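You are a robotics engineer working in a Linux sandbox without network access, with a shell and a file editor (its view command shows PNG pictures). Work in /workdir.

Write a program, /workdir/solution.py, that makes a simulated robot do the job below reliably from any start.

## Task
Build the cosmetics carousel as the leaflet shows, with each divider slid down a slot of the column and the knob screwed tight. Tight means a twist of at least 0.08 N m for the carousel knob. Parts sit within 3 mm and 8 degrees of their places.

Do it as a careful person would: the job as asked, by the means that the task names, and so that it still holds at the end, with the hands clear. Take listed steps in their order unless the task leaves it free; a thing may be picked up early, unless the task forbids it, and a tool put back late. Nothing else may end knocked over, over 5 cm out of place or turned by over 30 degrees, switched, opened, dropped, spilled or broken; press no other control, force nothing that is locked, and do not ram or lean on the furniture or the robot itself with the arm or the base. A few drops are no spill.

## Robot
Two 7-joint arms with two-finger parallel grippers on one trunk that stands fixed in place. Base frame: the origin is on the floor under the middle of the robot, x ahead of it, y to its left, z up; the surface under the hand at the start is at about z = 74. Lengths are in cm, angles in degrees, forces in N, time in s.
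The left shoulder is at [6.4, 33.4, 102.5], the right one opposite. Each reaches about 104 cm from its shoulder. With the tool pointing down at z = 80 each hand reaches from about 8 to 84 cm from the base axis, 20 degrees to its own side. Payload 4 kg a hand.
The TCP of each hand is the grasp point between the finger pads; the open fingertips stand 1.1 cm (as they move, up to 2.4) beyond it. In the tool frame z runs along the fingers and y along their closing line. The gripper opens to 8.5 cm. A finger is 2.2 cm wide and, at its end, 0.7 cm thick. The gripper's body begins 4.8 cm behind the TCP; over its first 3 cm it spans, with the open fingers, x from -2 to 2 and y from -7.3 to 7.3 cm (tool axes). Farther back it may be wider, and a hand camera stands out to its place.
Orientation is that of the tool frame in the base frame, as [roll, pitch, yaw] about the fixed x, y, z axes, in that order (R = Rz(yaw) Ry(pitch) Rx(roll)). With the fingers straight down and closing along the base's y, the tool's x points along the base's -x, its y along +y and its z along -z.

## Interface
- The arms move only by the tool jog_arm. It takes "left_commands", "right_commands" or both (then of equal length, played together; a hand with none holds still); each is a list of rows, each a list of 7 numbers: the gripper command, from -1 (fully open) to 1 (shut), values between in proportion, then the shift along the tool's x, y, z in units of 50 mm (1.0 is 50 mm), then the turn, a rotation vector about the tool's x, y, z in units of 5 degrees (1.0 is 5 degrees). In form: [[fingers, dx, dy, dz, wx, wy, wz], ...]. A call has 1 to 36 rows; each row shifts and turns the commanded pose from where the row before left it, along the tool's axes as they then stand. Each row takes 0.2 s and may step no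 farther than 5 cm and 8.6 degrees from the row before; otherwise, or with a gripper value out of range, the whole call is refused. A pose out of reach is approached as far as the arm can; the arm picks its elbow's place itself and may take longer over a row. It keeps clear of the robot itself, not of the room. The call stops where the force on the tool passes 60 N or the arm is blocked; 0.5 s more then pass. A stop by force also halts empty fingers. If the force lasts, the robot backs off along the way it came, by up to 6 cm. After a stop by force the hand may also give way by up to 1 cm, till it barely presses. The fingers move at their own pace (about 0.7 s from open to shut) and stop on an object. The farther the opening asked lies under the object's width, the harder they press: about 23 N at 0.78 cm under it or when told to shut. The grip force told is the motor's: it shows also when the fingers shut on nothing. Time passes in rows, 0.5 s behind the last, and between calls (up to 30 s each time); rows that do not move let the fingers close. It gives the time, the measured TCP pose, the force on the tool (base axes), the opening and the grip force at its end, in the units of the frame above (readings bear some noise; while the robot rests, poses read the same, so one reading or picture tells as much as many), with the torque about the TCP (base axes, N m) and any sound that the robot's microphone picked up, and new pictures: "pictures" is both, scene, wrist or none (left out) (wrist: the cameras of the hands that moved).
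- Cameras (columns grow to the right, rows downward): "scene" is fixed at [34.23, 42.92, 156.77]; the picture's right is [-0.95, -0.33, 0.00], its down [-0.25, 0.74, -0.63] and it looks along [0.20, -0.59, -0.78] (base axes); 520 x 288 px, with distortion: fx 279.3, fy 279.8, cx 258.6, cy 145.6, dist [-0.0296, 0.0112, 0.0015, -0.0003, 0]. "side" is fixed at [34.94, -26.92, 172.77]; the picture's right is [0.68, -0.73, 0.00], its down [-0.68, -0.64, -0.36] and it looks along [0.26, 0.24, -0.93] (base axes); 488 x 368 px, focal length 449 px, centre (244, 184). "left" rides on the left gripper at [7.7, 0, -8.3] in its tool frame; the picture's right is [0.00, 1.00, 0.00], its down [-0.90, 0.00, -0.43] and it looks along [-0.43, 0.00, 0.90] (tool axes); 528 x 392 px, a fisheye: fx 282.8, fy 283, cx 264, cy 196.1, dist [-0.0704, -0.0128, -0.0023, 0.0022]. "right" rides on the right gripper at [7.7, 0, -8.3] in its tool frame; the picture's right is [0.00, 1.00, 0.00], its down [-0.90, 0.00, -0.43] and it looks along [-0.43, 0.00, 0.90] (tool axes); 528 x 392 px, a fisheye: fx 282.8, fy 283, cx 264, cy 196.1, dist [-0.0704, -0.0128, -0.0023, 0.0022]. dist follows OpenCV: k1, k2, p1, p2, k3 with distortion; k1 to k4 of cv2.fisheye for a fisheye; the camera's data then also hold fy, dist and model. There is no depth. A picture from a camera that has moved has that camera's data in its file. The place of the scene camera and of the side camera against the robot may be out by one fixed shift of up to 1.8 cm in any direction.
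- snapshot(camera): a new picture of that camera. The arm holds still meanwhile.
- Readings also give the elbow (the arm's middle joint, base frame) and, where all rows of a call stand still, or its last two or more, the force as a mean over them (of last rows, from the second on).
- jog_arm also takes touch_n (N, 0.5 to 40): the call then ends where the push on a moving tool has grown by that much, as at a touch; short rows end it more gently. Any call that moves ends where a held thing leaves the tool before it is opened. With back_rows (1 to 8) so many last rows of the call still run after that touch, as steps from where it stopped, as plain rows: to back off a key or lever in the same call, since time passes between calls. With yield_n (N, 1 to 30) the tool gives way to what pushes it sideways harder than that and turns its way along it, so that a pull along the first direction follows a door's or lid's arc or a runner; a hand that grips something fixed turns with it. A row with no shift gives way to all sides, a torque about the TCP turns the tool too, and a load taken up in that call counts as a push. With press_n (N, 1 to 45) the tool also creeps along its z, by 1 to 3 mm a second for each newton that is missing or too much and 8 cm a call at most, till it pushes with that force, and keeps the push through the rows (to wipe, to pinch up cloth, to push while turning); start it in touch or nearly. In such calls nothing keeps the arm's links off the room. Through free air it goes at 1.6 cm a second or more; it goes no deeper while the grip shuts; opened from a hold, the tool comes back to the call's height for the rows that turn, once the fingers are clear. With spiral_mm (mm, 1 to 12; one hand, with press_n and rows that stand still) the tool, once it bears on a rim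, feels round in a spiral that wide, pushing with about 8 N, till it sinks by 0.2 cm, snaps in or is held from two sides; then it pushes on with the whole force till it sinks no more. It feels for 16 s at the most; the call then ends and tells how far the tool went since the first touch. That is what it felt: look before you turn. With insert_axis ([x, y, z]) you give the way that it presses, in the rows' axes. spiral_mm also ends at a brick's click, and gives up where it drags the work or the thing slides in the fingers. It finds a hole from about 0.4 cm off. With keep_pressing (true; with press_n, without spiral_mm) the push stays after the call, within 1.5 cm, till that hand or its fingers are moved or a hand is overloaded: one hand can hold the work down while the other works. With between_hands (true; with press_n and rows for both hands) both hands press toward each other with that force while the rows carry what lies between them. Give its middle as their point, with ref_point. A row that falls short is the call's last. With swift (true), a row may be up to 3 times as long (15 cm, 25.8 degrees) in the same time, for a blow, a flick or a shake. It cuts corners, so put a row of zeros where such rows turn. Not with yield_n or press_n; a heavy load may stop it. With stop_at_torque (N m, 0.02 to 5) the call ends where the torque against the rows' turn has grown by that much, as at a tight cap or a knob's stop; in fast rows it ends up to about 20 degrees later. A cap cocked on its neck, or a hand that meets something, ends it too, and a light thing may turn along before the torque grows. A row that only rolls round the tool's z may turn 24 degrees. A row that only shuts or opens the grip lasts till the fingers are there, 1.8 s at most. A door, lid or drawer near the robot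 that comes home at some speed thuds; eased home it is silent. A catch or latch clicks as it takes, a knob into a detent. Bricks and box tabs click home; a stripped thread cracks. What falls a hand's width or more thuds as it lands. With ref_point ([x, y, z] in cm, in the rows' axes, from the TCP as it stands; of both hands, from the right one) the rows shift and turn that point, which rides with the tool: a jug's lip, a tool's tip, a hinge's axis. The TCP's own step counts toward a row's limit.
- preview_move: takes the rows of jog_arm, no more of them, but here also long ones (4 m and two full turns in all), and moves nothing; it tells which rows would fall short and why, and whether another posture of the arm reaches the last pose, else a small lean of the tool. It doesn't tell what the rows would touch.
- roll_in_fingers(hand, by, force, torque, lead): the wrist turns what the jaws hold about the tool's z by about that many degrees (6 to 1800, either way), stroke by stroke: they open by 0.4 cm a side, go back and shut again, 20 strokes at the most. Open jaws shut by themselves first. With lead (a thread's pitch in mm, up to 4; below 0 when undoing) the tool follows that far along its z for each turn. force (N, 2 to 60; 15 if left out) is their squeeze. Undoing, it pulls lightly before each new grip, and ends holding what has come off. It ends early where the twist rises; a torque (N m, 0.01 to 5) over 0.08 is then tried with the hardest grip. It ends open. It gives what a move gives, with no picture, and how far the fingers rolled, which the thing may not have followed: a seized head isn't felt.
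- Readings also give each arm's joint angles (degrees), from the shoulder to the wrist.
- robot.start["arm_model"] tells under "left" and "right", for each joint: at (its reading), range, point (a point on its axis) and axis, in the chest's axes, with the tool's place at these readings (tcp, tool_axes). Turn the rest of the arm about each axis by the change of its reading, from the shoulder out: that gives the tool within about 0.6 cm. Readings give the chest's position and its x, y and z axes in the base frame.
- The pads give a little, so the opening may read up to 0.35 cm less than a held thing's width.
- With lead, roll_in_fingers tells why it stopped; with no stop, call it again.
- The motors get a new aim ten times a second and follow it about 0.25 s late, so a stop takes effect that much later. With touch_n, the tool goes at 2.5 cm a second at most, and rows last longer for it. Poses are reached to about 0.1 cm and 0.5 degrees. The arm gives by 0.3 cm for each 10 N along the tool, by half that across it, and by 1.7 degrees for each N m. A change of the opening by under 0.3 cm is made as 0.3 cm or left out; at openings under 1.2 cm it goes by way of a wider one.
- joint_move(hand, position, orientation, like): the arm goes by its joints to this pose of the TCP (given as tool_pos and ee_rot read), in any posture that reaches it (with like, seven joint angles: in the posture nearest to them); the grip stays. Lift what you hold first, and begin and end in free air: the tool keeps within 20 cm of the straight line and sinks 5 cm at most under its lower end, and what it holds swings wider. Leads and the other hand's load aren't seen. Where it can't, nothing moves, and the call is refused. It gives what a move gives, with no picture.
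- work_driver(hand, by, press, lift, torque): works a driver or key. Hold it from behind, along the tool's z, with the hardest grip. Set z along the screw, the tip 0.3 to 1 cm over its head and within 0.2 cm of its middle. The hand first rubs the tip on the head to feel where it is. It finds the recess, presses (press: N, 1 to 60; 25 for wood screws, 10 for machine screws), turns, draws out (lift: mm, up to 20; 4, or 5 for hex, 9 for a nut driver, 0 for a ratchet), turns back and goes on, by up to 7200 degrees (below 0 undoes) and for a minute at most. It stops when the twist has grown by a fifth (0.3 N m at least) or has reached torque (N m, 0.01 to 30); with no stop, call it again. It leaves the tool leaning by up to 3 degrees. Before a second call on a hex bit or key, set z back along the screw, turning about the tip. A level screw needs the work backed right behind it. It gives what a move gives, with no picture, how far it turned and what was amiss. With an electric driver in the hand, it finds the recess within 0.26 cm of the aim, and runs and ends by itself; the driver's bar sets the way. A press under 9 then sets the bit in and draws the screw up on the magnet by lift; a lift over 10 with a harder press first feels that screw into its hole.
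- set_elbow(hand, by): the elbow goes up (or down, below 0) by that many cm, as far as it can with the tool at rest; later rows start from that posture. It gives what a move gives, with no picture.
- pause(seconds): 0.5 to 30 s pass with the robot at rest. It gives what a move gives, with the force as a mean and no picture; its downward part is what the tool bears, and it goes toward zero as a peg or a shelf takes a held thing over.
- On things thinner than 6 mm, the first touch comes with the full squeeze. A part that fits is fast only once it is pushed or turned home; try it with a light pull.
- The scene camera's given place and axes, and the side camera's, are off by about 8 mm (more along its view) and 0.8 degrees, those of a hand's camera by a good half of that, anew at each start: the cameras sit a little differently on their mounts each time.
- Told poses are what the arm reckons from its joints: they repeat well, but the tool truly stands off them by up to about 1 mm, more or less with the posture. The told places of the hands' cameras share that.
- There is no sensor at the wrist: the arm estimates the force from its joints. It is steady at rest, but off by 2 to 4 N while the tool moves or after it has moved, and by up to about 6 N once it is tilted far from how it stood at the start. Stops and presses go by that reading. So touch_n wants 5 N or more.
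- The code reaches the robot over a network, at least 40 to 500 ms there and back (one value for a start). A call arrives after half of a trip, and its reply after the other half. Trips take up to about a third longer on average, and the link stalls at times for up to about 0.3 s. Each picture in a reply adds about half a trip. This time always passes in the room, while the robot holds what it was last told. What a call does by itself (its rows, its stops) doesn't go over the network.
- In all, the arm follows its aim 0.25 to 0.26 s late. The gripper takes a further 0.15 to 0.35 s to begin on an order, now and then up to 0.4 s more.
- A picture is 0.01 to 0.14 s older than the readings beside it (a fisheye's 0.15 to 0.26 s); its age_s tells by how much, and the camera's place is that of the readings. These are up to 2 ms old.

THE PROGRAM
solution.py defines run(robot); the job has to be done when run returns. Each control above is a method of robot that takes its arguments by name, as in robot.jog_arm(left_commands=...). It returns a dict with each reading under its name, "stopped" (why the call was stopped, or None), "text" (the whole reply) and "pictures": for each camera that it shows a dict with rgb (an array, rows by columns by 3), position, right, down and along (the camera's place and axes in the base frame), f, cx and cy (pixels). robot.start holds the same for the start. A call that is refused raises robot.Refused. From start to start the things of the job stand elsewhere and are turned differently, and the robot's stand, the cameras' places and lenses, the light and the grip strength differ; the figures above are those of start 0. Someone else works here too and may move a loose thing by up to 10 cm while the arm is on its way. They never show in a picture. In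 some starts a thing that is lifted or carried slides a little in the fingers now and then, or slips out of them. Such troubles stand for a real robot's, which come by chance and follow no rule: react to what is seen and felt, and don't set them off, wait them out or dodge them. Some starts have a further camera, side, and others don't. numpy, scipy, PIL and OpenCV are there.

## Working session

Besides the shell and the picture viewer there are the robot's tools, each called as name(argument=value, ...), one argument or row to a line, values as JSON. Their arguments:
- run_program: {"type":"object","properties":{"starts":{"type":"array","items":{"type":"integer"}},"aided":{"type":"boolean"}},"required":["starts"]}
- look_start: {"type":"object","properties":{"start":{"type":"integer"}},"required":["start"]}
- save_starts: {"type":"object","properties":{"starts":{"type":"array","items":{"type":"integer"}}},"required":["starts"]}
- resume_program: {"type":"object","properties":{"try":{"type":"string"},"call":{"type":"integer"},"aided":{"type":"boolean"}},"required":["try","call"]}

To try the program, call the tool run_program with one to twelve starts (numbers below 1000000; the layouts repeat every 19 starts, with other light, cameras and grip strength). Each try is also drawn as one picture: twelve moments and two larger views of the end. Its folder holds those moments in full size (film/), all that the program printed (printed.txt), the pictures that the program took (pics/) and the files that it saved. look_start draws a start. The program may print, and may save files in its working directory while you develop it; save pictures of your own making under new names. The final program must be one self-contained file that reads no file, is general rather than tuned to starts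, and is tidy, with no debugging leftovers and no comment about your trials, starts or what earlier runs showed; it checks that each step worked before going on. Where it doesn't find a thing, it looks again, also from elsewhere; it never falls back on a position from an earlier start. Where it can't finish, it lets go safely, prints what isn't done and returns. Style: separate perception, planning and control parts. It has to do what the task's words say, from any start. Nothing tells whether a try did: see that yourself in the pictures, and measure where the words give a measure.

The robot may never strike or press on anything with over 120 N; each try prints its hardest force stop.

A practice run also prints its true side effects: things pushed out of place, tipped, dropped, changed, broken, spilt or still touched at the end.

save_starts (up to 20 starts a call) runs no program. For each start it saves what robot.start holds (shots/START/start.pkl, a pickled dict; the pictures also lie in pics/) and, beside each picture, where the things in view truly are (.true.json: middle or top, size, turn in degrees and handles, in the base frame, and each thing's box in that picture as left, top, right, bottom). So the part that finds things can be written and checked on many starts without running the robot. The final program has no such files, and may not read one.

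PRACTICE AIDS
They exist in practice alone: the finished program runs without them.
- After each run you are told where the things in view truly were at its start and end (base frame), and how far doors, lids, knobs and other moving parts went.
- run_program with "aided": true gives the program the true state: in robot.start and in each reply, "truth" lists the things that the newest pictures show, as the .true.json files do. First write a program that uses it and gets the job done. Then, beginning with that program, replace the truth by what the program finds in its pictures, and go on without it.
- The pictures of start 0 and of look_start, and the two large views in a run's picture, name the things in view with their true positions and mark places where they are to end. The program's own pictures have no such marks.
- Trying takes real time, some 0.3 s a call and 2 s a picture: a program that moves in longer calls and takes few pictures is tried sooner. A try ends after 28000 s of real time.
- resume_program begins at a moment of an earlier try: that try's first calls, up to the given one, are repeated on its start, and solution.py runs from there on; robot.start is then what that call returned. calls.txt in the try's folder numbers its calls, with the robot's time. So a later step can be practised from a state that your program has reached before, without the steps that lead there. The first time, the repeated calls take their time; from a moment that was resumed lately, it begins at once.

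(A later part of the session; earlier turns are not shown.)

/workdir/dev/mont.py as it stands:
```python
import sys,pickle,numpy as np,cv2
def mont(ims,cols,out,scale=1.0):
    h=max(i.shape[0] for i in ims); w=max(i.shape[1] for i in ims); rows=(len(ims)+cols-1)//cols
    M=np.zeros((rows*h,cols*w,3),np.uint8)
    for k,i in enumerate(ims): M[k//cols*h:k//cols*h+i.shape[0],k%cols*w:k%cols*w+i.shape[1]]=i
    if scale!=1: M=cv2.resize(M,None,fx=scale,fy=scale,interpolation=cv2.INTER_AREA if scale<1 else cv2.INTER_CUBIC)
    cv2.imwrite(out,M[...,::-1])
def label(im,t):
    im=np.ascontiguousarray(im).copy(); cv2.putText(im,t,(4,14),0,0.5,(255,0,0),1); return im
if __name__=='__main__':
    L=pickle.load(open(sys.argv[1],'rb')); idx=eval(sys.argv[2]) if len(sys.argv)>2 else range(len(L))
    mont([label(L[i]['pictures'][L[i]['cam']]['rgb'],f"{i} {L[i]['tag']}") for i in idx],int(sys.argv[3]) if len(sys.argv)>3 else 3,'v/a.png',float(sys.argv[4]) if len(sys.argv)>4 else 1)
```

View /workdir/v/a.png

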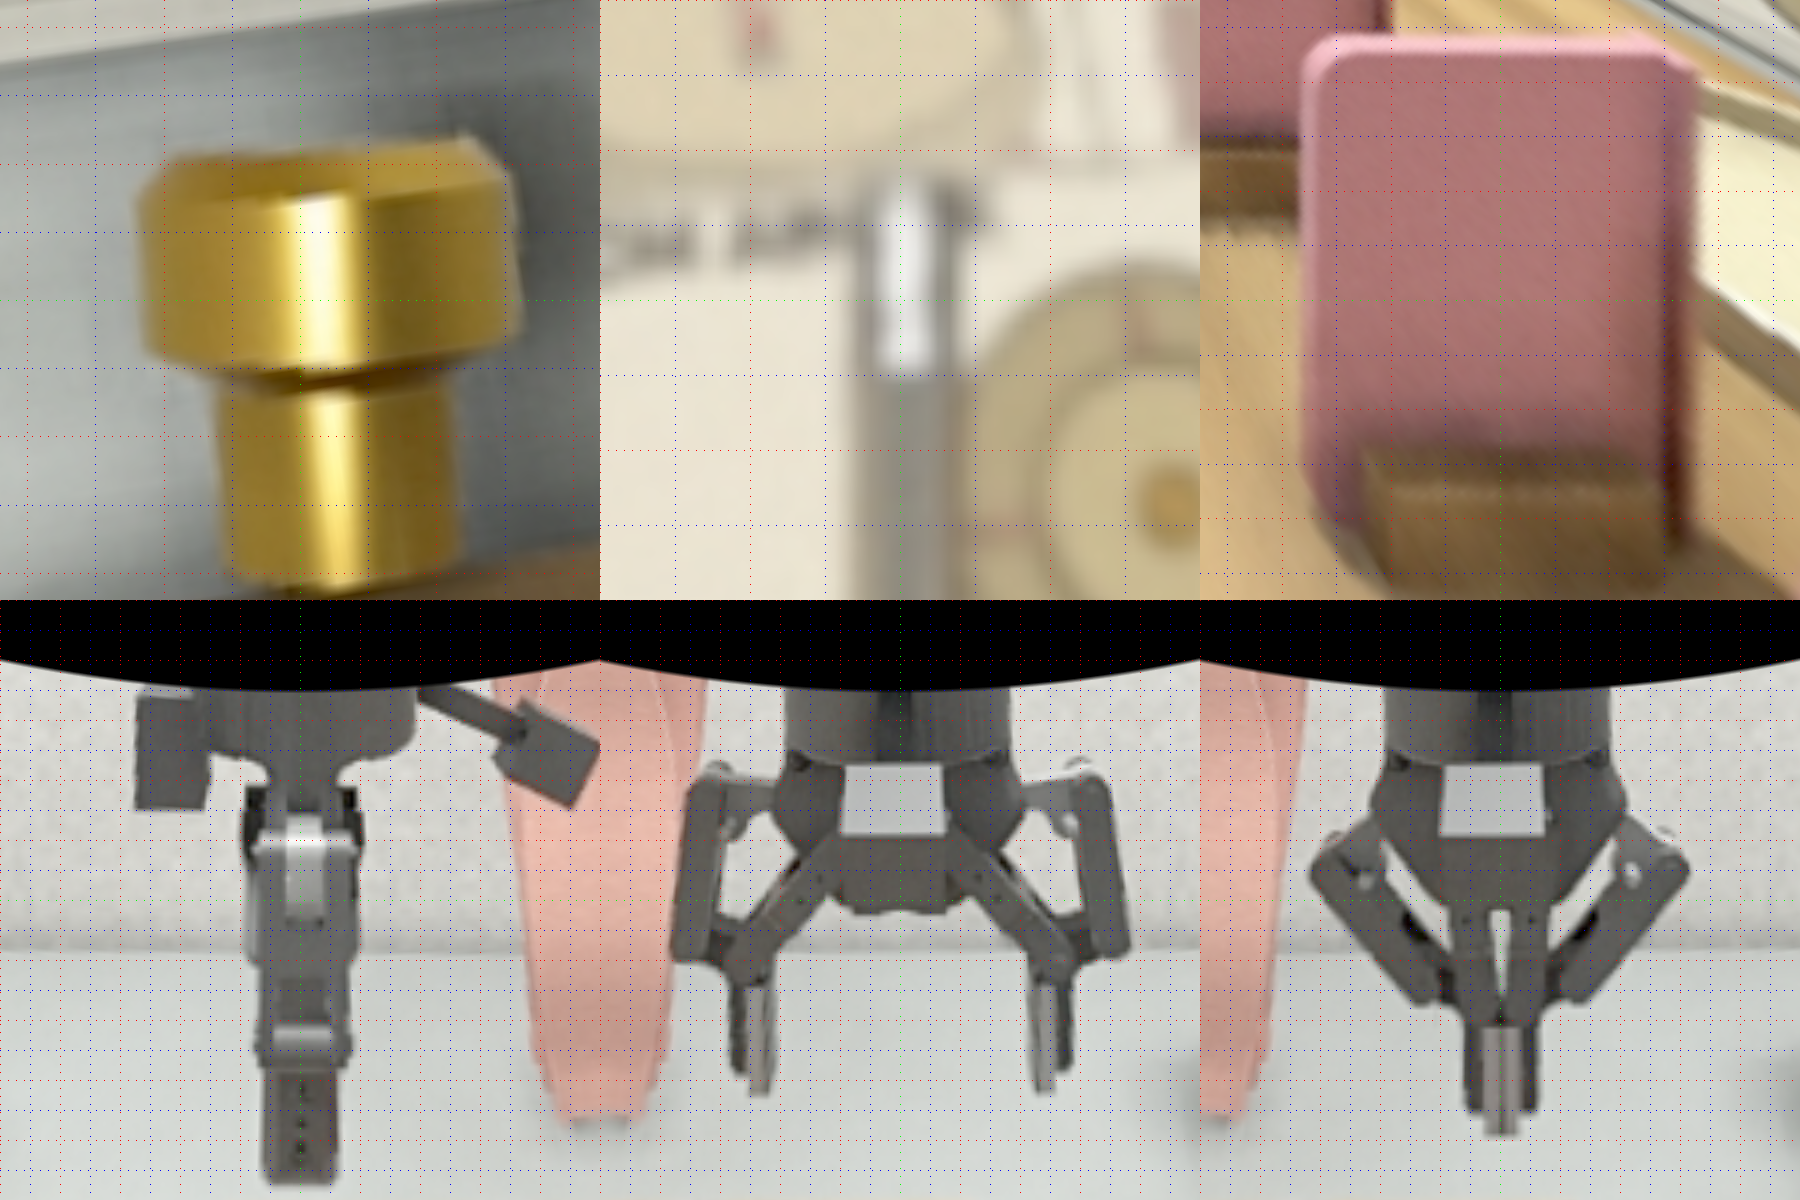

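```bash
cd /workdir && ls -la . src dev runs && wc -l src/* dev/*.py
```

```text
.:
total 48
drwxr-xr-x  9 agent agent 4096 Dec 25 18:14 .
drwxr-xr-x 22 root  root  4096 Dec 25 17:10 ..
drwxr-xr-x  2 agent agent 4096 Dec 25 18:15 dev
drwxr-xr-x  2 agent agent 4096 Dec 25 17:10 pics
drwxr-xr-x 16 agent agent 4096 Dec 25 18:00 runs
drwxr-xr-x 21 agent agent 4096 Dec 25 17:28 shots
-rw-r--r--  1 agent agent 6349 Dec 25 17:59 solution.py
drwxr-xr-x  2 agent agent 4096 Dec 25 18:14 src
drwxr-xr-x  3 agent agent 4096 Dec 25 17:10 start0
-rw-r--r--  1 agent agent  814 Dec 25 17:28 tools_truth.py
drwxr-xr-x  2 agent agent 4096 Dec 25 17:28 v

dev:
total 80
drwxr-xr-x 2 agent agent  4096 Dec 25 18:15 .
drwxr-xr-x 9 agent agent  4096 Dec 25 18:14 ..
-rw-r--r-- 1 agent agent  2282 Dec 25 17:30 base.py
-rw-r--r-- 1 agent agent  2844 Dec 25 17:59 base2.py
-rw-r--r-- 1 agent agent  4382 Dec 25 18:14 cal1.py
-rw-r--r-- 1 agent agent 10677 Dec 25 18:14 cal_0.0.pkl
-rw-r--r-- 1 agent agent 10677 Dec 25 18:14 cal_0.5.pkl
-rw-r--r-- 1 agent agent   492 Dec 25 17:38 crop.py
-rw-r--r-- 1 agent agent  1382 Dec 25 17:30 e1.py
-rw-r--r-- 1 agent agent  3224 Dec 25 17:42 e2.py
-rw-r--r-- 1 agent agent  3505 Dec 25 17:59 e3.py
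-rw-r--r-- 1 agent agent  1102 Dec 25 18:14 lib.py
-rw-r--r-- 1 agent agent   881 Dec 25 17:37 mont.py
-rw-r--r-- 1 agent agent   946 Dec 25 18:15 ov1.py
-rw-r--r-- 1 agent agent  1264 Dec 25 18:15 ov2.py

runs:
total 64
drwxr-xr-x 16 agent agent 4096 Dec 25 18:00 .
drwxr-xr-x  9 agent agent 4096 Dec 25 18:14 ..
drwxr-xr-x  4 agent agent 4096 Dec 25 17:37 002_start1
drwxr-xr-x  4 agent agent 4096 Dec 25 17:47 003_start0
drwxr-xr-x  4 agent agent 4096 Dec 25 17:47 003_start10
drwxr-xr-x  4 agent agent 4096 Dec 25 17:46 003_start13
drwxr-xr-x  4 agent agent 4096 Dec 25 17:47 003_start14
drwxr-xr-x  4 agent agent 4096 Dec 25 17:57 004_start13
drwxr-xr-x  4 agent agent 4096 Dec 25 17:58 004_start15
drwxr-xr-x  4 agent agent 4096 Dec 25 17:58 004_start3
drwxr-xr-x  4 agent agent 4096 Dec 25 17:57 004_start4
drwxr-xr-x  4 agent agent 4096 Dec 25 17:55 004_start7
drwxr-xr-x  4 agent agent 4096 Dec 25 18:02 005_start13
drwxr-xr-x  4 agent agent 4096 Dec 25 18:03 005_start15
drwxr-xr-x  4 agent agent 4096 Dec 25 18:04 005_start3
drwxr-xr-x  4 agent agent 4096 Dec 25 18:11 005_start7

src:
total 32
drwxr-xr-x 2 agent agent  4096 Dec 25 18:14 .
drwxr-xr-x 9 agent agent  4096 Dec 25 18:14 ..
-rw-r--r-- 1 agent agent  3596 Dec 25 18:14 00_head.py
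-rw-r--r-- 1 agent agent  5172 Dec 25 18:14 10_shapes.py
-rw-r--r-- 1 agent agent 11844 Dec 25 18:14 20_view.py
  127 src/00_head.py
  103 src/10_shapes.py
  244 src/20_view.py
   40 dev/base.py
   43 dev/base2.py
   64 dev/cal1.py
    8 dev/crop.py
   26 dev/e1.py
   55 dev/e2.py
   60 dev/e3.py
   17 dev/lib.py
   12 dev/mont.py
   12 dev/ov1.py
   19 dev/ov2.py
  830 total
```

```bash
cd /workdir && cat src/00_head.py src/10_shapes.py
```

```text
"""Builds the cosmetics carousel: foot, bearing, large dish, column, four dividers, small dish,
washer and knob, in the leaflet's order.

Lengths are in cm, angles in degrees, poses are 4 x 4 matrices in the base frame. The file has
these parts: geometry, models, perception, planning, control, and the job itself.
"""
import itertools

import cv2
import numpy as np
from scipy import ndimage
from scipy.spatial.transform import Rotation

# ==================================================================================================
# Geometry
# ==================================================================================================

UP = np.array([0.0, 0.0, 1.0])
TOOL_DOWN = np.diag([1.0, -1.0, -1.0])


def pose(position=(0, 0, 0), rotation=None):
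    matrix = np.eye(4)
    matrix[:3, 3] = position
    if rotation is not None:
        matrix[:3, :3] = rotation
    return matrix


def inverse(matrix):
    return pose(-matrix[:3, :3].T @ matrix[:3, 3], matrix[:3, :3].T)


def apply(matrix, points):
    """Moves points by a pose; a stack of poses gives a stack of point sets."""
    if matrix.ndim == 2:
        return points @ matrix[:3, :3].T + matrix[:3, 3]
    return points @ matrix[:, :3, :3].transpose(0, 2, 1) + matrix[:, None, :3, 3]


def shifted(matrix, shift):
    result = matrix.copy()
    result[..., :3, 3] += shift
    return result


def raised(matrix, height):
    return shifted(matrix, height * UP)


def at_height(matrix, z):
    return raised(matrix, z - matrix[2, 3])


def turn(vector):
    """The rotation matrix of a rotation vector in degrees."""
    return cv2.Rodrigues(np.radians(np.asarray(vector, float)))[0]


def turn_vector(rotation):
    return Rotation.from_matrix(rotation).as_rotvec(degrees=True)


def spin(angle):
    return turn(angle * UP)


def unit(vector):
    return vector / np.maximum(np.linalg.norm(vector, axis=-1, keepdims=True), 1e-9)


def wrap(angle, period=360.0):
    return (angle + period / 2) % period - period / 2


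def bearing_of(vector):
    """The compass direction of a vector's level part."""
    return np.degrees(np.arctan2(vector[..., 1], vector[..., 0]))


def heading(angle):
    return spin(angle)[:, 0]


def angle_between(a, b):
    return float(np.degrees(np.arccos(np.clip(unit(a) @ unit(b), -1, 1))))


def turn_onto(a, b):
    """The shortest rotation that takes direction a to direction b."""
    axis = np.cross(a, b)
    if np.linalg.norm(axis) < 1e-9:
        axis = np.cross(a, [0.6, 0.8, 0.0]) + np.cross(a, UP)
    return turn(unit(axis) * angle_between(a, b))


def facing(azimuth, lean=0.0, roll=0.0):
    """Tool orientation: fingers down, the camera's side toward the azimuth. A lean above zero
    swings the fingers that way and so lifts the camera."""
    return spin(azimuth) @ turn([0, -lean, 0]) @ turn([roll, 0, 0]) @ TOOL_DOWN


def facing_angles(rotation):
    return Rotation.from_matrix(rotation @ TOOL_DOWN).as_euler("ZYX", degrees=True) * [1, -1, 1]


def level_gap(a, b):
    """The level distance between two poses."""
    return float(np.linalg.norm(a[:2, 3] - b[:2, 3]))


def grid(*axes):
    return np.stack(np.meshgrid(*axes, indexing="ij"), -1).reshape(-1, len(axes))


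def spread(half, step):
    count = int(round(half / step))
    return np.arange(-count, count + 1) * step


def along_line(a, b, spacing):
    """Points spread between a and b, clear of both ends."""
    a, b = np.asarray(a, float), np.asarray(b, float)
    count = max(1, int(round(np.linalg.norm(b - a) / spacing)))
    return a + (b - a) * ((np.arange(count) + 0.5) / count)[:, None]


# ==================================================================================================
# Models of the parts and of the hand
# ==================================================================================================


class Shape:
    """A solid that is made from flat outlines (the first is its rim, the others are holes)."""

    def __init__(self, outlines, colour, spacing, cell):
        self.outlines = [np.array(outline, float) for outline in outlines]
        self.colour, self.spacing, self.cell = colour, spacing, cell
        self.low = self.outlines[0].min(0) - 2.0
        size = np.ceil((self.outlines[0].max(0) + 2.0 - self.low) / cell).astype(int) + 1
        mask = np.zeros(size[::-1], np.uint8)
        for index, outline in enumerate(self.outlines):
            corners = np.round((outline - self.low) / cell * 16).astype(np.int32)
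            cv2.fillPoly(mask, [corners], int(index == 0), shift=4)
        outside, inside = (cv2.distanceTransform(m, cv2.DIST_L2, 5) for m in (1 - mask, mask))
        self.field = (outside - np.maximum(inside - 1, 0)) * cell

    def flat_distance(self, a, b):
        a, b = (a - self.low[0]) / self.cell, (b - self.low[1]) / self.cell
        rows, columns = self.field.shape
        i, j = np.clip(a, 0, columns - 1), np.clip(b, 0, rows - 1)
        beyond = np.hypot(a - i, b - j) * self.cell
        return self.field[(j + 0.5).astype(np.intp), (i + 0.5).astype(np.intp)] + beyond

    def sides(self):
        for outline in self.outlines:
            yield from zip(outline, np.roll(outline, -1, 0))


class Turned(Shape):
    """An outline of (radius, z), listed counter-clockwise, that is turned about z."""

    round = True

    def __init__(self, outline, colour, spacing, rings=None):
        super().__init__([[(r if r > 0 else -1, z) for r, z in outline]], colour, spacing, 0.025)
        self.outlines = [np.array(outline, float)]
        self.half = np.abs(self.outlines[0]).max(0)[[0, 0, 1]]
        self.radius = float(np.linalg.norm(self.outlines[0], axis=1).max())
        circles = [self.circle(r, z, spacing) for r, z in rings or outline if r > 0]
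        self.points = np.vstack(circles)
        self.tangents = unit(np.cross(UP, self.points))
        self.skin = np.vstack([self.circle(r, z, 1.5 * spacing) for a, b in self.sides()
                               for r, z in along_line(a, b, 1.5 * spacing) if r > 0])

    @staticmethod
    def circle(radius, z, spacing):
        angles = np.linspace(0, 2 * np.pi, max(16, int(2 * np.pi * radius / spacing)), False)
        return np.c_[radius * np.cos(angles), radius * np.sin(angles), np.full(len(angles), z)]

    def distance(self, points):
        return self.flat_distance(np.hypot(points[..., 0], points[..., 1]), points[..., 2])

    def edges(self, eye):
        """Points and directions of the rims, and of the outline as it is seen from the eye."""
        points, tangents = [self.points], [self.tangents]
        for (r0, z0), (r1, z1) in self.sides():
            if z1 - z0 < 0.15 or max(r0, r1) == 0:
                continue
            cosine = (r0 + (r1 - r0) / (z1 - z0) * (eye[2] - z0)) / (np.hypot(*eye[:2]) + 1e-9)
            for sign in (-1, 1) if abs(cosine) < 1 else ():
                angle = np.arctan2(eye[1], eye[0]) + sign * np.arccos(cosine)
                ends = [np.array([r * np.cos(angle), r * np.sin(angle), z])
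                        for r, z in ((r0, z0), (r1, z1))]
                points.append(along_line(*ends, min(self.spacing, 0.25)))
                tangents.append(np.tile(unit(ends[1] - ends[0]), (len(points[-1]), 1)))
        return np.vstack(points), np.vstack(tangents)


class Drawn(Shape):
    """Outlines in x and y that are drawn out along z."""

    round = False

    def __init__(self, outlines, height, colour, spacing, cell=0.025):
        super().__init__(outlines, colour, spacing, cell)
        self.half = np.r_[np.abs(self.outlines[0]).max(0), height / 2]
        self.radius = float(np.linalg.norm(self.half))
        top, lines = height / 2, []
        for a, b in self.sides():
            lines += [((*a, z), (*b, z), spacing / 2) for z in (-top, top)]
        lines += [((*a, -top), (*a, top), spacing) for a in self.outlines[0]]
        runs = [along_line(*line) for line in lines]
        self.points = np.vstack(runs)
        self.tangents = np.vstack([np.tile(unit(np.subtract(b, a)), (len(run), 1))
                                   for (a, b, _), run in zip(lines, runs)])
        cells = grid(*(along_line([-h], [h], 1.5 * spacing)[:, 0] for h in self.half))
        ends = cells[(cells[:, 2] == cells[0, 2]) & (self.distance(cells) < 0), :2]
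        walls = np.vstack([along_line(a, b, 1.5 * spacing) for a, b in self.sides()])
        self.skin = np.array([(*p, z) for p in walls for z in np.unique(cells[:, 2])]
                             + [(*p, z) for p in ends for z in (-top, top)])

    def distance(self, points):
        flat = self.flat_distance(points[..., 0], points[..., 1])
        return np.maximum(flat, np.abs(points[..., 2]) - self.half[2])

    def edges(self, eye):
        return self.points, self.tangents
```

```bash
cd /workdir && cat src/20_view.py
```

```text
# ==================================================================================================
# Perception: pictures, and fitting models to their edges
# ==================================================================================================


def lookup(image, pixels):
    """Bilinear samples of an image at pixel places of any shape; zero outside of it."""
    flat = pixels.reshape(-1, 2).astype(np.float32)
    width = 1024 if len(flat) > 1024 else max(len(flat), 1)
    padded = np.zeros((max(1, -(-len(flat) // width)) * width, 2), np.float32)
    padded[:len(flat)] = flat
    values = cv2.remap(image, padded.reshape(-1, width, 2), None, cv2.INTER_LINEAR)
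    return values.reshape(len(padded), -1)[:len(flat)].reshape(pixels.shape[:-1] + image.shape[2:])


def told_pose(picture):
    axes = np.column_stack([picture[name] for name in ("right", "down", "along")])
    left, _, right = np.linalg.svd(axes)
    return pose(picture["position"], left @ right)


class View:
    """A picture with its camera's lens and pose. Of a hand camera it also knows the tool's pose
    and the boxes of the hand that stand in the picture."""

    def __init__(self, picture, camera=None, tool=None, boxes=None):
        self.rgb = np.asarray(picture["rgb"], np.uint8)
        self.camera = told_pose(picture) if camera is None else camera
        self.tool, self.boxes = tool, boxes
        self.focus = np.array([picture["f"], picture.get("fy", picture["f"])], float)
        self.centre = np.array([picture["cx"], picture["cy"]], float) - PIXEL_CENTRE
        self.size = np.array(self.rgb.shape[1::-1])
        self.fisheye = picture.get("model") == "fisheye"
        self.dist = np.r_[np.asarray(picture.get("dist", []), float), np.zeros(5)][:5]
        self.cache = {}

    @property
    def eye(self):
        return self.camera[:3, 3]

    def lens(self, points):
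        """Pixel places of points that are given in the camera's frame."""
        x, y, z = points[..., 0], points[..., 1], points[..., 2]
        k = self.dist
        if self.fisheye:
            radius = np.hypot(x, y) + 1e-9
            angle = np.minimum(np.arctan2(radius, z), 1.4)
            s = angle * angle
            scale = angle * (1 + s * (k[0] + s * (k[1] + s * (k[2] + s * k[3])))) / radius
            x, y = x * scale, y * scale
        else:
            x, y = (np.clip(v / np.maximum(z, 1e-3), -2, 2) for v in (x, y))
            s = x * x + y * y
            scale = 1 + s * (k[0] + s * (k[1] + s * k[4]))
            x, y = (x * scale + 2 * k[2] * x * y + k[3] * (s + 2 * x * x),
                    y * scale + 2 * k[3] * x * y + k[2] * (s + 2 * y * y))
        return np.stack([x, y], -1) * self.focus + self.centre

    def project(self, points):
        return self.lens((points - self.eye) @ self.camera[:3, :3])

    def in_frame(self, pixels, border=4):
        inside = np.all((pixels >= border) & (pixels <= self.size - 1 - border), -1)
        if self.fisheye:
            inside &= np.linalg.norm(pixels - self.centre, axis=-1) < IMAGE_CIRCLE - border
        return inside

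    def behind_hand(self, points, margin=0.12):
        """Which of the points are hidden by the hand that carries the camera."""
        if self.boxes is None:
            return np.zeros(len(points), bool)
        to_tool = inverse(self.tool)
        eye = apply(to_tool, self.eye)
        rays = apply(to_tool, points) - eye
        hidden = np.zeros(len(points), bool)
        for frame, half in self.boxes:
            start = (eye - frame[:3, 3]) @ frame[:3, :3]
            way = rays @ frame[:3, :3] + 1e-9
            a, b = (-half - margin - start) / way, (half + margin - start) / way
            enter, leave = np.minimum(a, b).max(1), np.maximum(a, b).min(1)
            hidden |= (enter < leave) & (enter < 1) & (leave > 0)
        return hidden

    def tones(self):
        """The picture, smoothed a little, on a scale that evens out light and shade."""
        if "tones" not in self.cache:
            smooth = cv2.GaussianBlur(self.rgb.astype(np.float32), (0, 0), 0.7)
            self.cache["tones"] = np.sqrt(smooth + 8) * 16
        return self.cache["tones"]

    def grain(self, blur):
        """Two maps, the cosine and sine of twice the edge direction, weighted by edge strength."""
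        if blur not in self.cache:
            if blur:
                self.cache[blur] = cv2.GaussianBlur(self.grain(0), (0, 0), blur) * np.hypot(1, blur * 0.7)
            else:
                gx, gy = (cv2.Scharr(self.tones(), -1, *d, scale=1 / 32) for d in ((1, 0), (0, 1)))
                xx, yy, xy = ((a * b).sum(2) for a, b in ((gx, gx), (gy, gy), (gx, gy)))
                self.cache[0] = np.dstack([xx - yy, 2 * xy]) / (xx + yy + EDGE_SCALE ** 2)[..., None]
        return self.cache[blur]

    def edge_marks(self, points, tangents):
        """Pixel places and unit normals of edge points."""
        pixels = self.project(points)
        way = unit(self.project(points + 0.02 * tangents) - pixels)
        return pixels, np.stack([-way[..., 1], way[..., 0]], -1)

    def evidence(self, points, tangents, blur=0):
        """From -1 to 1 for each edge point: does the picture have an edge there, running so?"""
        pixels, normals = self.edge_marks(points, tangents)
        grain = lookup(self.grain(blur), pixels)
        x, y = normals[..., 0], normals[..., 1]
        return grain[..., 0] * (x * x - y * y) + grain[..., 1] * 2 * x * y

    def find_edges(self, pixels, normals, reach, rising=False):
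        """The three strongest edges across each mark: their offsets along the normal and their
        strengths. With rising, only steps from dark to bright count."""
        steps = np.arange(-reach - 1.5, reach + 1.6, 0.5)
        sideways = np.stack([normals[:, 1], -normals[:, 0]], -1)[:, None]
        line = pixels[:, None] + steps[:, None] * normals[:, None]
        profile = sum(lookup(self.tones(), line + k * sideways) for k in (-1, 0, 1)) / 3
        slope = profile[:, 2:] - profile[:, :-2]
        strength = np.maximum(slope.sum(2), 0) / 3 ** 0.5 if rising else np.linalg.norm(slope, axis=2)
        strength = ndimage.gaussian_filter1d(strength, 0.8, axis=1, mode="nearest")
        before, middle, after = strength[:, :-2], strength[:, 1:-1], strength[:, 2:]
        peaks = np.where((middle > before) & (middle >= after), middle, 0)
        fine = 0.25 * (before - after) / np.minimum(before - 2 * middle + after, -1e-6)
        best = np.argsort(-peaks, axis=1)[:, :3]
        offsets = np.take_along_axis(steps[2:-2] + np.clip(fine, -0.5, 0.5), best, 1)
        return offsets, np.take_along_axis(peaks, best, 1)


class Thing:
    """A shape at a pose."""

    def __init__(self, name, shape, place):
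        self.name, self.shape, self.pose = name, shape, place

    @property
    def position(self):
        return self.pose[:3, 3]

    @property
    def axis(self):
        return self.pose[:3, 2]

    def moved(self, place):
        return Thing(self.name, self.shape, place)

    def distance(self, points):
        return self.shape.distance((points - self.position) @ self.pose[:3, :3])

    def skin(self):
        return apply(self.pose, self.shape.skin)

    def hides(self, points, eye, depth=0.03):
        """Which of the points lie behind this thing, seen from the eye."""
        rays = unit(eye - points)
        towards = self.position - points
        middle = (towards * rays).sum(1)
        half = np.sqrt(np.maximum(self.shape.radius ** 2 - (towards ** 2).sum(1) + middle ** 2, 0))
        first = np.maximum(middle - half, 0.06)
        last = np.minimum(middle + half, np.linalg.norm(eye - points, axis=1))
        near = np.flatnonzero((half > 0) & (last > first))
        steps = np.linspace(0, 1, int(np.clip(self.shape.radius * 8, 20, 64))) ** 1.5
        lengths = first[near, None] + (last - first)[near, None] * steps
        hidden = np.zeros(len(points), bool)
        probes = points[near, None] + lengths[..., None] * rays[near, None]
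        hidden[near] = self.distance(probes).min(1) < -depth
        return hidden

    def in_sight(self, view, points, others):
        """Indices of those of this thing's points that the view shows."""
        seen = np.flatnonzero(view.in_frame(view.project(points)) & ~view.behind_hand(points))
        for thing in (self, *others):
            seen = seen[~thing.hides(points[seen], view.eye, 0.03 if thing is self else 0.0)]
        return seen

    def visible_edges(self, view, others=()):
        """Edge points and directions, in this thing's frame, that the view shows."""
        points, tangents = self.shape.edges(apply(inverse(self.pose), view.eye))
        seen = self.in_sight(view, apply(self.pose, points), others)
        return points[seen], tangents[seen]


def nudged(place, step):
    """A pose moved by step: a shift, then a rotation vector about the pose's own origin."""
    return pose(place[:3, 3] + step[:3], turn(step[3:]) @ place[:3, :3])


class Marks:
    """Model edge points, and the picture edges that were found across them."""

    def __init__(self, view, place, points, tangents, reach, rising=False):
        self.view, self.points = view, points
        self.pixels, self.normals = view.edge_marks(apply(place, points), tangents @ place[:3, :3].T)
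        self.offsets, strengths = view.find_edges(self.pixels, self.normals, reach, rising)
        self.trust = strengths ** 2 / (strengths ** 2 + EDGE_SCALE ** 2)
        self.trust[strengths < 0.3 * EDGE_SCALE] = 0

    def across(self, place):
        moved = self.view.project(apply(place, self.points)) - self.pixels
        return (moved * self.normals).sum(-1)

    def slopes(self, place):
        """How the marks move across their edges with each part of a nudge."""
        steps = np.stack([nudged(place, step) for step in np.eye(6) * 0.01])
        return ((self.across(steps) - self.across(place)) / 0.01).T

    def misses(self, place, width):
        """For each mark the way to its likeliest edge, in pixels, and a weight from 0 to 1."""
        gaps = self.offsets - self.across(place)[:, None]
        weights = self.trust / (1 + (gaps / width) ** 2) ** 2
        best = weights.argmax(1)[:, None]
        return np.take_along_axis(gaps, best, 1)[:, 0], np.take_along_axis(weights, best, 1)[:, 0]


def settle(marks, place, prior, doubt, widths):
    """Robust Gauss-Newton steps that pull a pose onto its marks. It stays near the prior pose as
    doubt says: the spread of each part of a nudge."""
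    slopes = np.vstack([mark.slopes(place) for mark in marks])
    stiffness = 1 / np.square(np.asarray(doubt, float))
    for width in widths:
        gaps, weights = np.hstack([mark.misses(place, width) for mark in marks])
        drift = np.r_[place[:3, 3] - prior[:3, 3], turn_vector(place[:3, :3] @ prior[:3, :3].T)]
        weighted = slopes.T * weights / PIXEL_NOISE ** 2
        step = np.linalg.solve(weighted @ slopes + np.diag(stiffness), weighted @ gaps - stiffness * drift)
        place = nudged(place, step)
    return place


def fit(thing, views, doubt, others=(), reach=4, prior=None):
    """Refines a thing's pose on the edges of the views. Returns the moved thing and the share of
    its visible edges that the pictures bear out."""
    prior = thing.pose if prior is None else prior
    for span, widths in ((reach, (reach, reach * 0.7, reach * 0.5, 1.5)), (2.5, (1.5, 1.0, 0.8, 0.8))):
        edges = [(view, *thing.visible_edges(view, others)) for view in views]
        marks = [Marks(view, thing.pose, p, t, span) for view, p, t in edges if len(p) >= 8]
        if not marks:
            return thing, 0.0
        thing = thing.moved(settle(marks, thing.pose, prior, doubt, widths))
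    return thing, float(np.hstack([mark.misses(thing.pose, 1.5)[1] for mark in marks]).mean())
```

```bash
cd /workdir && cat dev/lib.py dev/cal1.py tools_truth.py
```

```text
import sys,pickle,glob,json,time,numpy as np,cv2
sys.path.insert(0,'/workdir/dev')
from mont import mont,label
np.set_printoptions(precision=3,suppress=True,linewidth=200)
def load(g,files=None):
    for f in sorted(glob.glob('/workdir/src/*.py')):
        if files is None or any(k in f for k in files): exec(compile(open(f).read(),f,'exec'),g)
def crop(im,cx,cy,r,size=480):
    s=size/(2*r); M=np.array([[s,0,size/2-s*cx],[0,s,size/2-s*cy]]); return cv2.warpAffine(im,M,(size,size),flags=cv2.INTER_CUBIC),M
def show(view,pts,size=460,r=None,c=None,gamma=1.0,txt='',pts2=None):
    uv=view.project(pts) if len(pts) else np.zeros((0,2))
    if c is None: c=(uv.min(0)+uv.max(0))/2 if len(uv) else view.size/2
    if r is None: r=(uv.max(0)-uv.min(0)).max()/2*1.15+6 if len(uv) else 260
    im,M=crop((255*(view.rgb/255.)**gamma).astype(np.uint8),c[0],c[1],r,size)
    for P,col in ((uv,(0,255,0)),(view.project(pts2) if pts2 is not None and len(pts2) else [],(0,80,255))):
        for p in P: q=M@np.r_[p,1]; cv2.circle(im,(int(q[0]*16),int(q[1]*16)),16,col,-1,cv2.LINE_AA,4)
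    return label(im,txt)
# joint fit of camera mounts and part dimensions on recorded views with true places
from lib import *
load(globals(),['00_','10_','20_'])
PIXEL_CENTRE=0.0;IMAGE_CIRCLE=272;EDGE_SCALE=6.0;PIXEL_NOISE=1.0
def rot_rpy(r): return Rotation.from_euler('xyz',r,degrees=True).as_matrix()
def column_outline(neck,lip,cham,floor):
    side=[(1.8,-1.8),(1.8,-neck),(lip,-neck),(lip,-cham),(floor,-cham),(floor,cham),(lip,cham),(lip,neck),(1.8,neck)]
    return [tuple(spin(a)[:2,:2]@p) for a in (0,90,180,270) for p in side]
def dish(r,h,w,f,hole): return Turned([(hole,-h/2),(r,-h/2),(r,h/2),(r-w,h/2),(r-w,f-h/2),(hole,f-h/2)],'cream',0.5)
SH={'foot':Turned([(0,-7),(7,-7),(7,-5.7),(6.7,-5.4),(0.4,-5.4),(0.4,7),(0,7)],'dark',0.5),
 'bearing':Turned([(0.47,-.45),(2.5,-.45),(2.5,.45),(0.47,.45)],'grey',0.25),
 'washer':Turned([(0.47,-.2),(1.3,-.2),(1.3,.2),(0.47,.2)],'dark',0.2),
 'large':dish(8.4,2.2,.3,.4,.47),'small':dish(5.15,1.5,.3,.4,.47),
 'column':Drawn([column_outline(.27,1.45,.55,.85),Turned.circle(.47,0,.2)[:,:2]],9,'cream',0.4),
 'divider':Drawn([[(-3.4,-.2),(3.05,-.2),(3.05,-.45),(3.4,-.45),(3.4,.45),(3.05,.45),(3.05,.2),(-3.4,.2)]],8.9,'pink',0.4),
 'knob':Turned([(0.4,-1.5),(.8,-1.5),(.8,0),(1.4,0),(1.4,1.2),(1.1,1.5),(0,1.5),(0,0),(0.4,0)],'gold',0.15)}
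def truth_things(tr):
    out=[]
    for t in tr:
        for k in SH:
            if k in t['name'] and t.get('tilt',0)==0:
                c=np.array(t['centre'],float); z=t['foot_top_z']; c[2]=z[0]+SH[k].half[2]
                out.append(Thing(k,SH[k],pose(c,spin(t['yaw']+(180 if k=='divider' else 0)))))
    return out
def crude(w): return [(pose([0,s*(w/2+1.2),0]),np.array([1.2,1.3,2.6])) for s in(-1,1)]+[(pose([0,0,-5.5]),np.array([2.2,7.5,3.0]))]
def views_of(path,h):
    V=[]
    for r in pickle.load(open(path,'rb')):
        if r['cam']!=h: continue
        p=r['pictures'][h]; told=told_pose(p); tool=told@inverse(MOUNT[h]); w=r['state'][h+'_grip_width'] if 'state' in r else 8.5
        v=View(p,told,tool,crude(w)); v.told=told; v.truth=r['truth']; v.tag=r['tag']; v.w=w; V.append(v)
    return V
a=np.radians(25.5); RM=np.array([[0,1,0],[-np.cos(a),0,-np.sin(a)],[-np.sin(a),0,np.cos(a)]]).T
MOUNT={'left':pose([7.68,0,-8.32],RM),'right':pose([7.69,0,-8.27],RM)}
def calibrate(V,names=('foot','large','small','bearing','washer','column')):
    d=np.zeros(6); dv=np.zeros((len(V),6))
    cam=lambda v,d,e: nudged(v.tool,e)@nudged(inverse(v.tool)@v.told,d)
    for reach,width in((12,8),(8,5),(5,3),(3,1.5),(2.5,1),(2,0.8)):
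        M=[]
        for i,v in enumerate(V):
            v.camera=cam(v,d,dv[i]); T=truth_things(v.truth)
            for t in T:
                if t.name in names and np.linalg.norm(t.position-v.eye)<38:
                    p,tt=t.visible_edges(v,[o for o in T if o is not t])
                    if len(p)>10: M.append((i,t,Marks(v,t.pose,p,tt,reach)))
        for it in range(3):
            n=6+6*len(V); H=np.diag(np.r_[[1/.5**2]*3,[1/.6**2]*3,np.tile([1/.04**2]*3+[1/.08**2]*3,len(V))]); g=-H@np.r_[d,dv.ravel()]
            for i,t,m in M:
                v=V[i]; v.camera=cam(v,d,dv[i]); r,w=m.misses(t.pose,width); a0=m.across(t.pose); J=[]
                for k in range(12):
                    e=np.zeros(12); e[k]=.01; v.camera=cam(v,d+e[:6],dv[i]+e[6:]); J.append((m.across(t.pose)-a0)/.01)
                v.camera=cam(v,d,dv[i]); J=np.array(J); ix=np.r_[0:6,6+6*i:12+6*i]; w=w/4
                H[np.ix_(ix,ix)]+=(J*w)@J.T; g[ix]+=(J*w)@r
            s=np.linalg.solve(H,g); d+=s[:6]; dv+=s[6:].reshape(-1,6)
    for i,v in enumerate(V): v.camera=cam(v,d,dv[i])
    return d,dv,np.sqrt(np.diag(np.linalg.inv(H))[:6]),np.mean(np.hstack([m.misses(t.pose,1.)[1] for i,t,m in M]))
SETS=[('002_start1','left'),('002_start1','right'),('003_start0','left'),('003_start10','left'),('003_start13','right'),('003_start14','right'),('004_start3','left'),('005_start3','right'),('005_start7','right'),('005_start15','right'),('004_start4','left')]
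if __name__=='__main__':
  for PIXEL_CENTRE in (0.0,0.5):
    out={}
    for run,h in SETS:
        V=[v for v in views_of(f'runs/{run}/log.pkl',h) if v.w>8 or 'pre' in v.tag or 'left' in v.tag]; V=V[:8]
        d,dv,sd,q=calibrate(V); print(run,h,len(V),d,'sd',sd.round(2),'pose err',dv.std(0).round(2),round(q,3)); out[run,h]=(d,[v.camera for v in V])
    pickle.dump(out,open(f'dev/cal_{PIXEL_CENTRE}.pkl','wb'))
import json,glob,pickle,sys
def truth(s):
    d={}
    for f in sorted(glob.glob(f'shots/{s}/pics/*.true.json')):
        for t in json.load(open(f))['things']:
            key=(t['name'],tuple(t.get('centre',t.get('top',[]))))
            d[key]=t
    return list(d.values())
if __name__=='__main__':
  for s in range(19):
    st=pickle.load(open(f'shots/{s}/start.pkl','rb'))
    print('==',s,list(st['pictures']),st['left_tool_pos'],st['right_tool_pos'],st['chest position'], st['pictures']['scene']['position'])
    out=[]
    for t in sorted(truth(s),key=lambda t:t['name']):
        n=t['name'].replace('carousel ','')
        out.append(f"{n} {t.get('centre')} y{t.get('yaw')}"+(f" t{t['tilt']}" if t.get('tilt') else '')+(f" {t.get('size')}" if s in(1,) or 'board' in n else ''))
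    print('; '.join(out))
```

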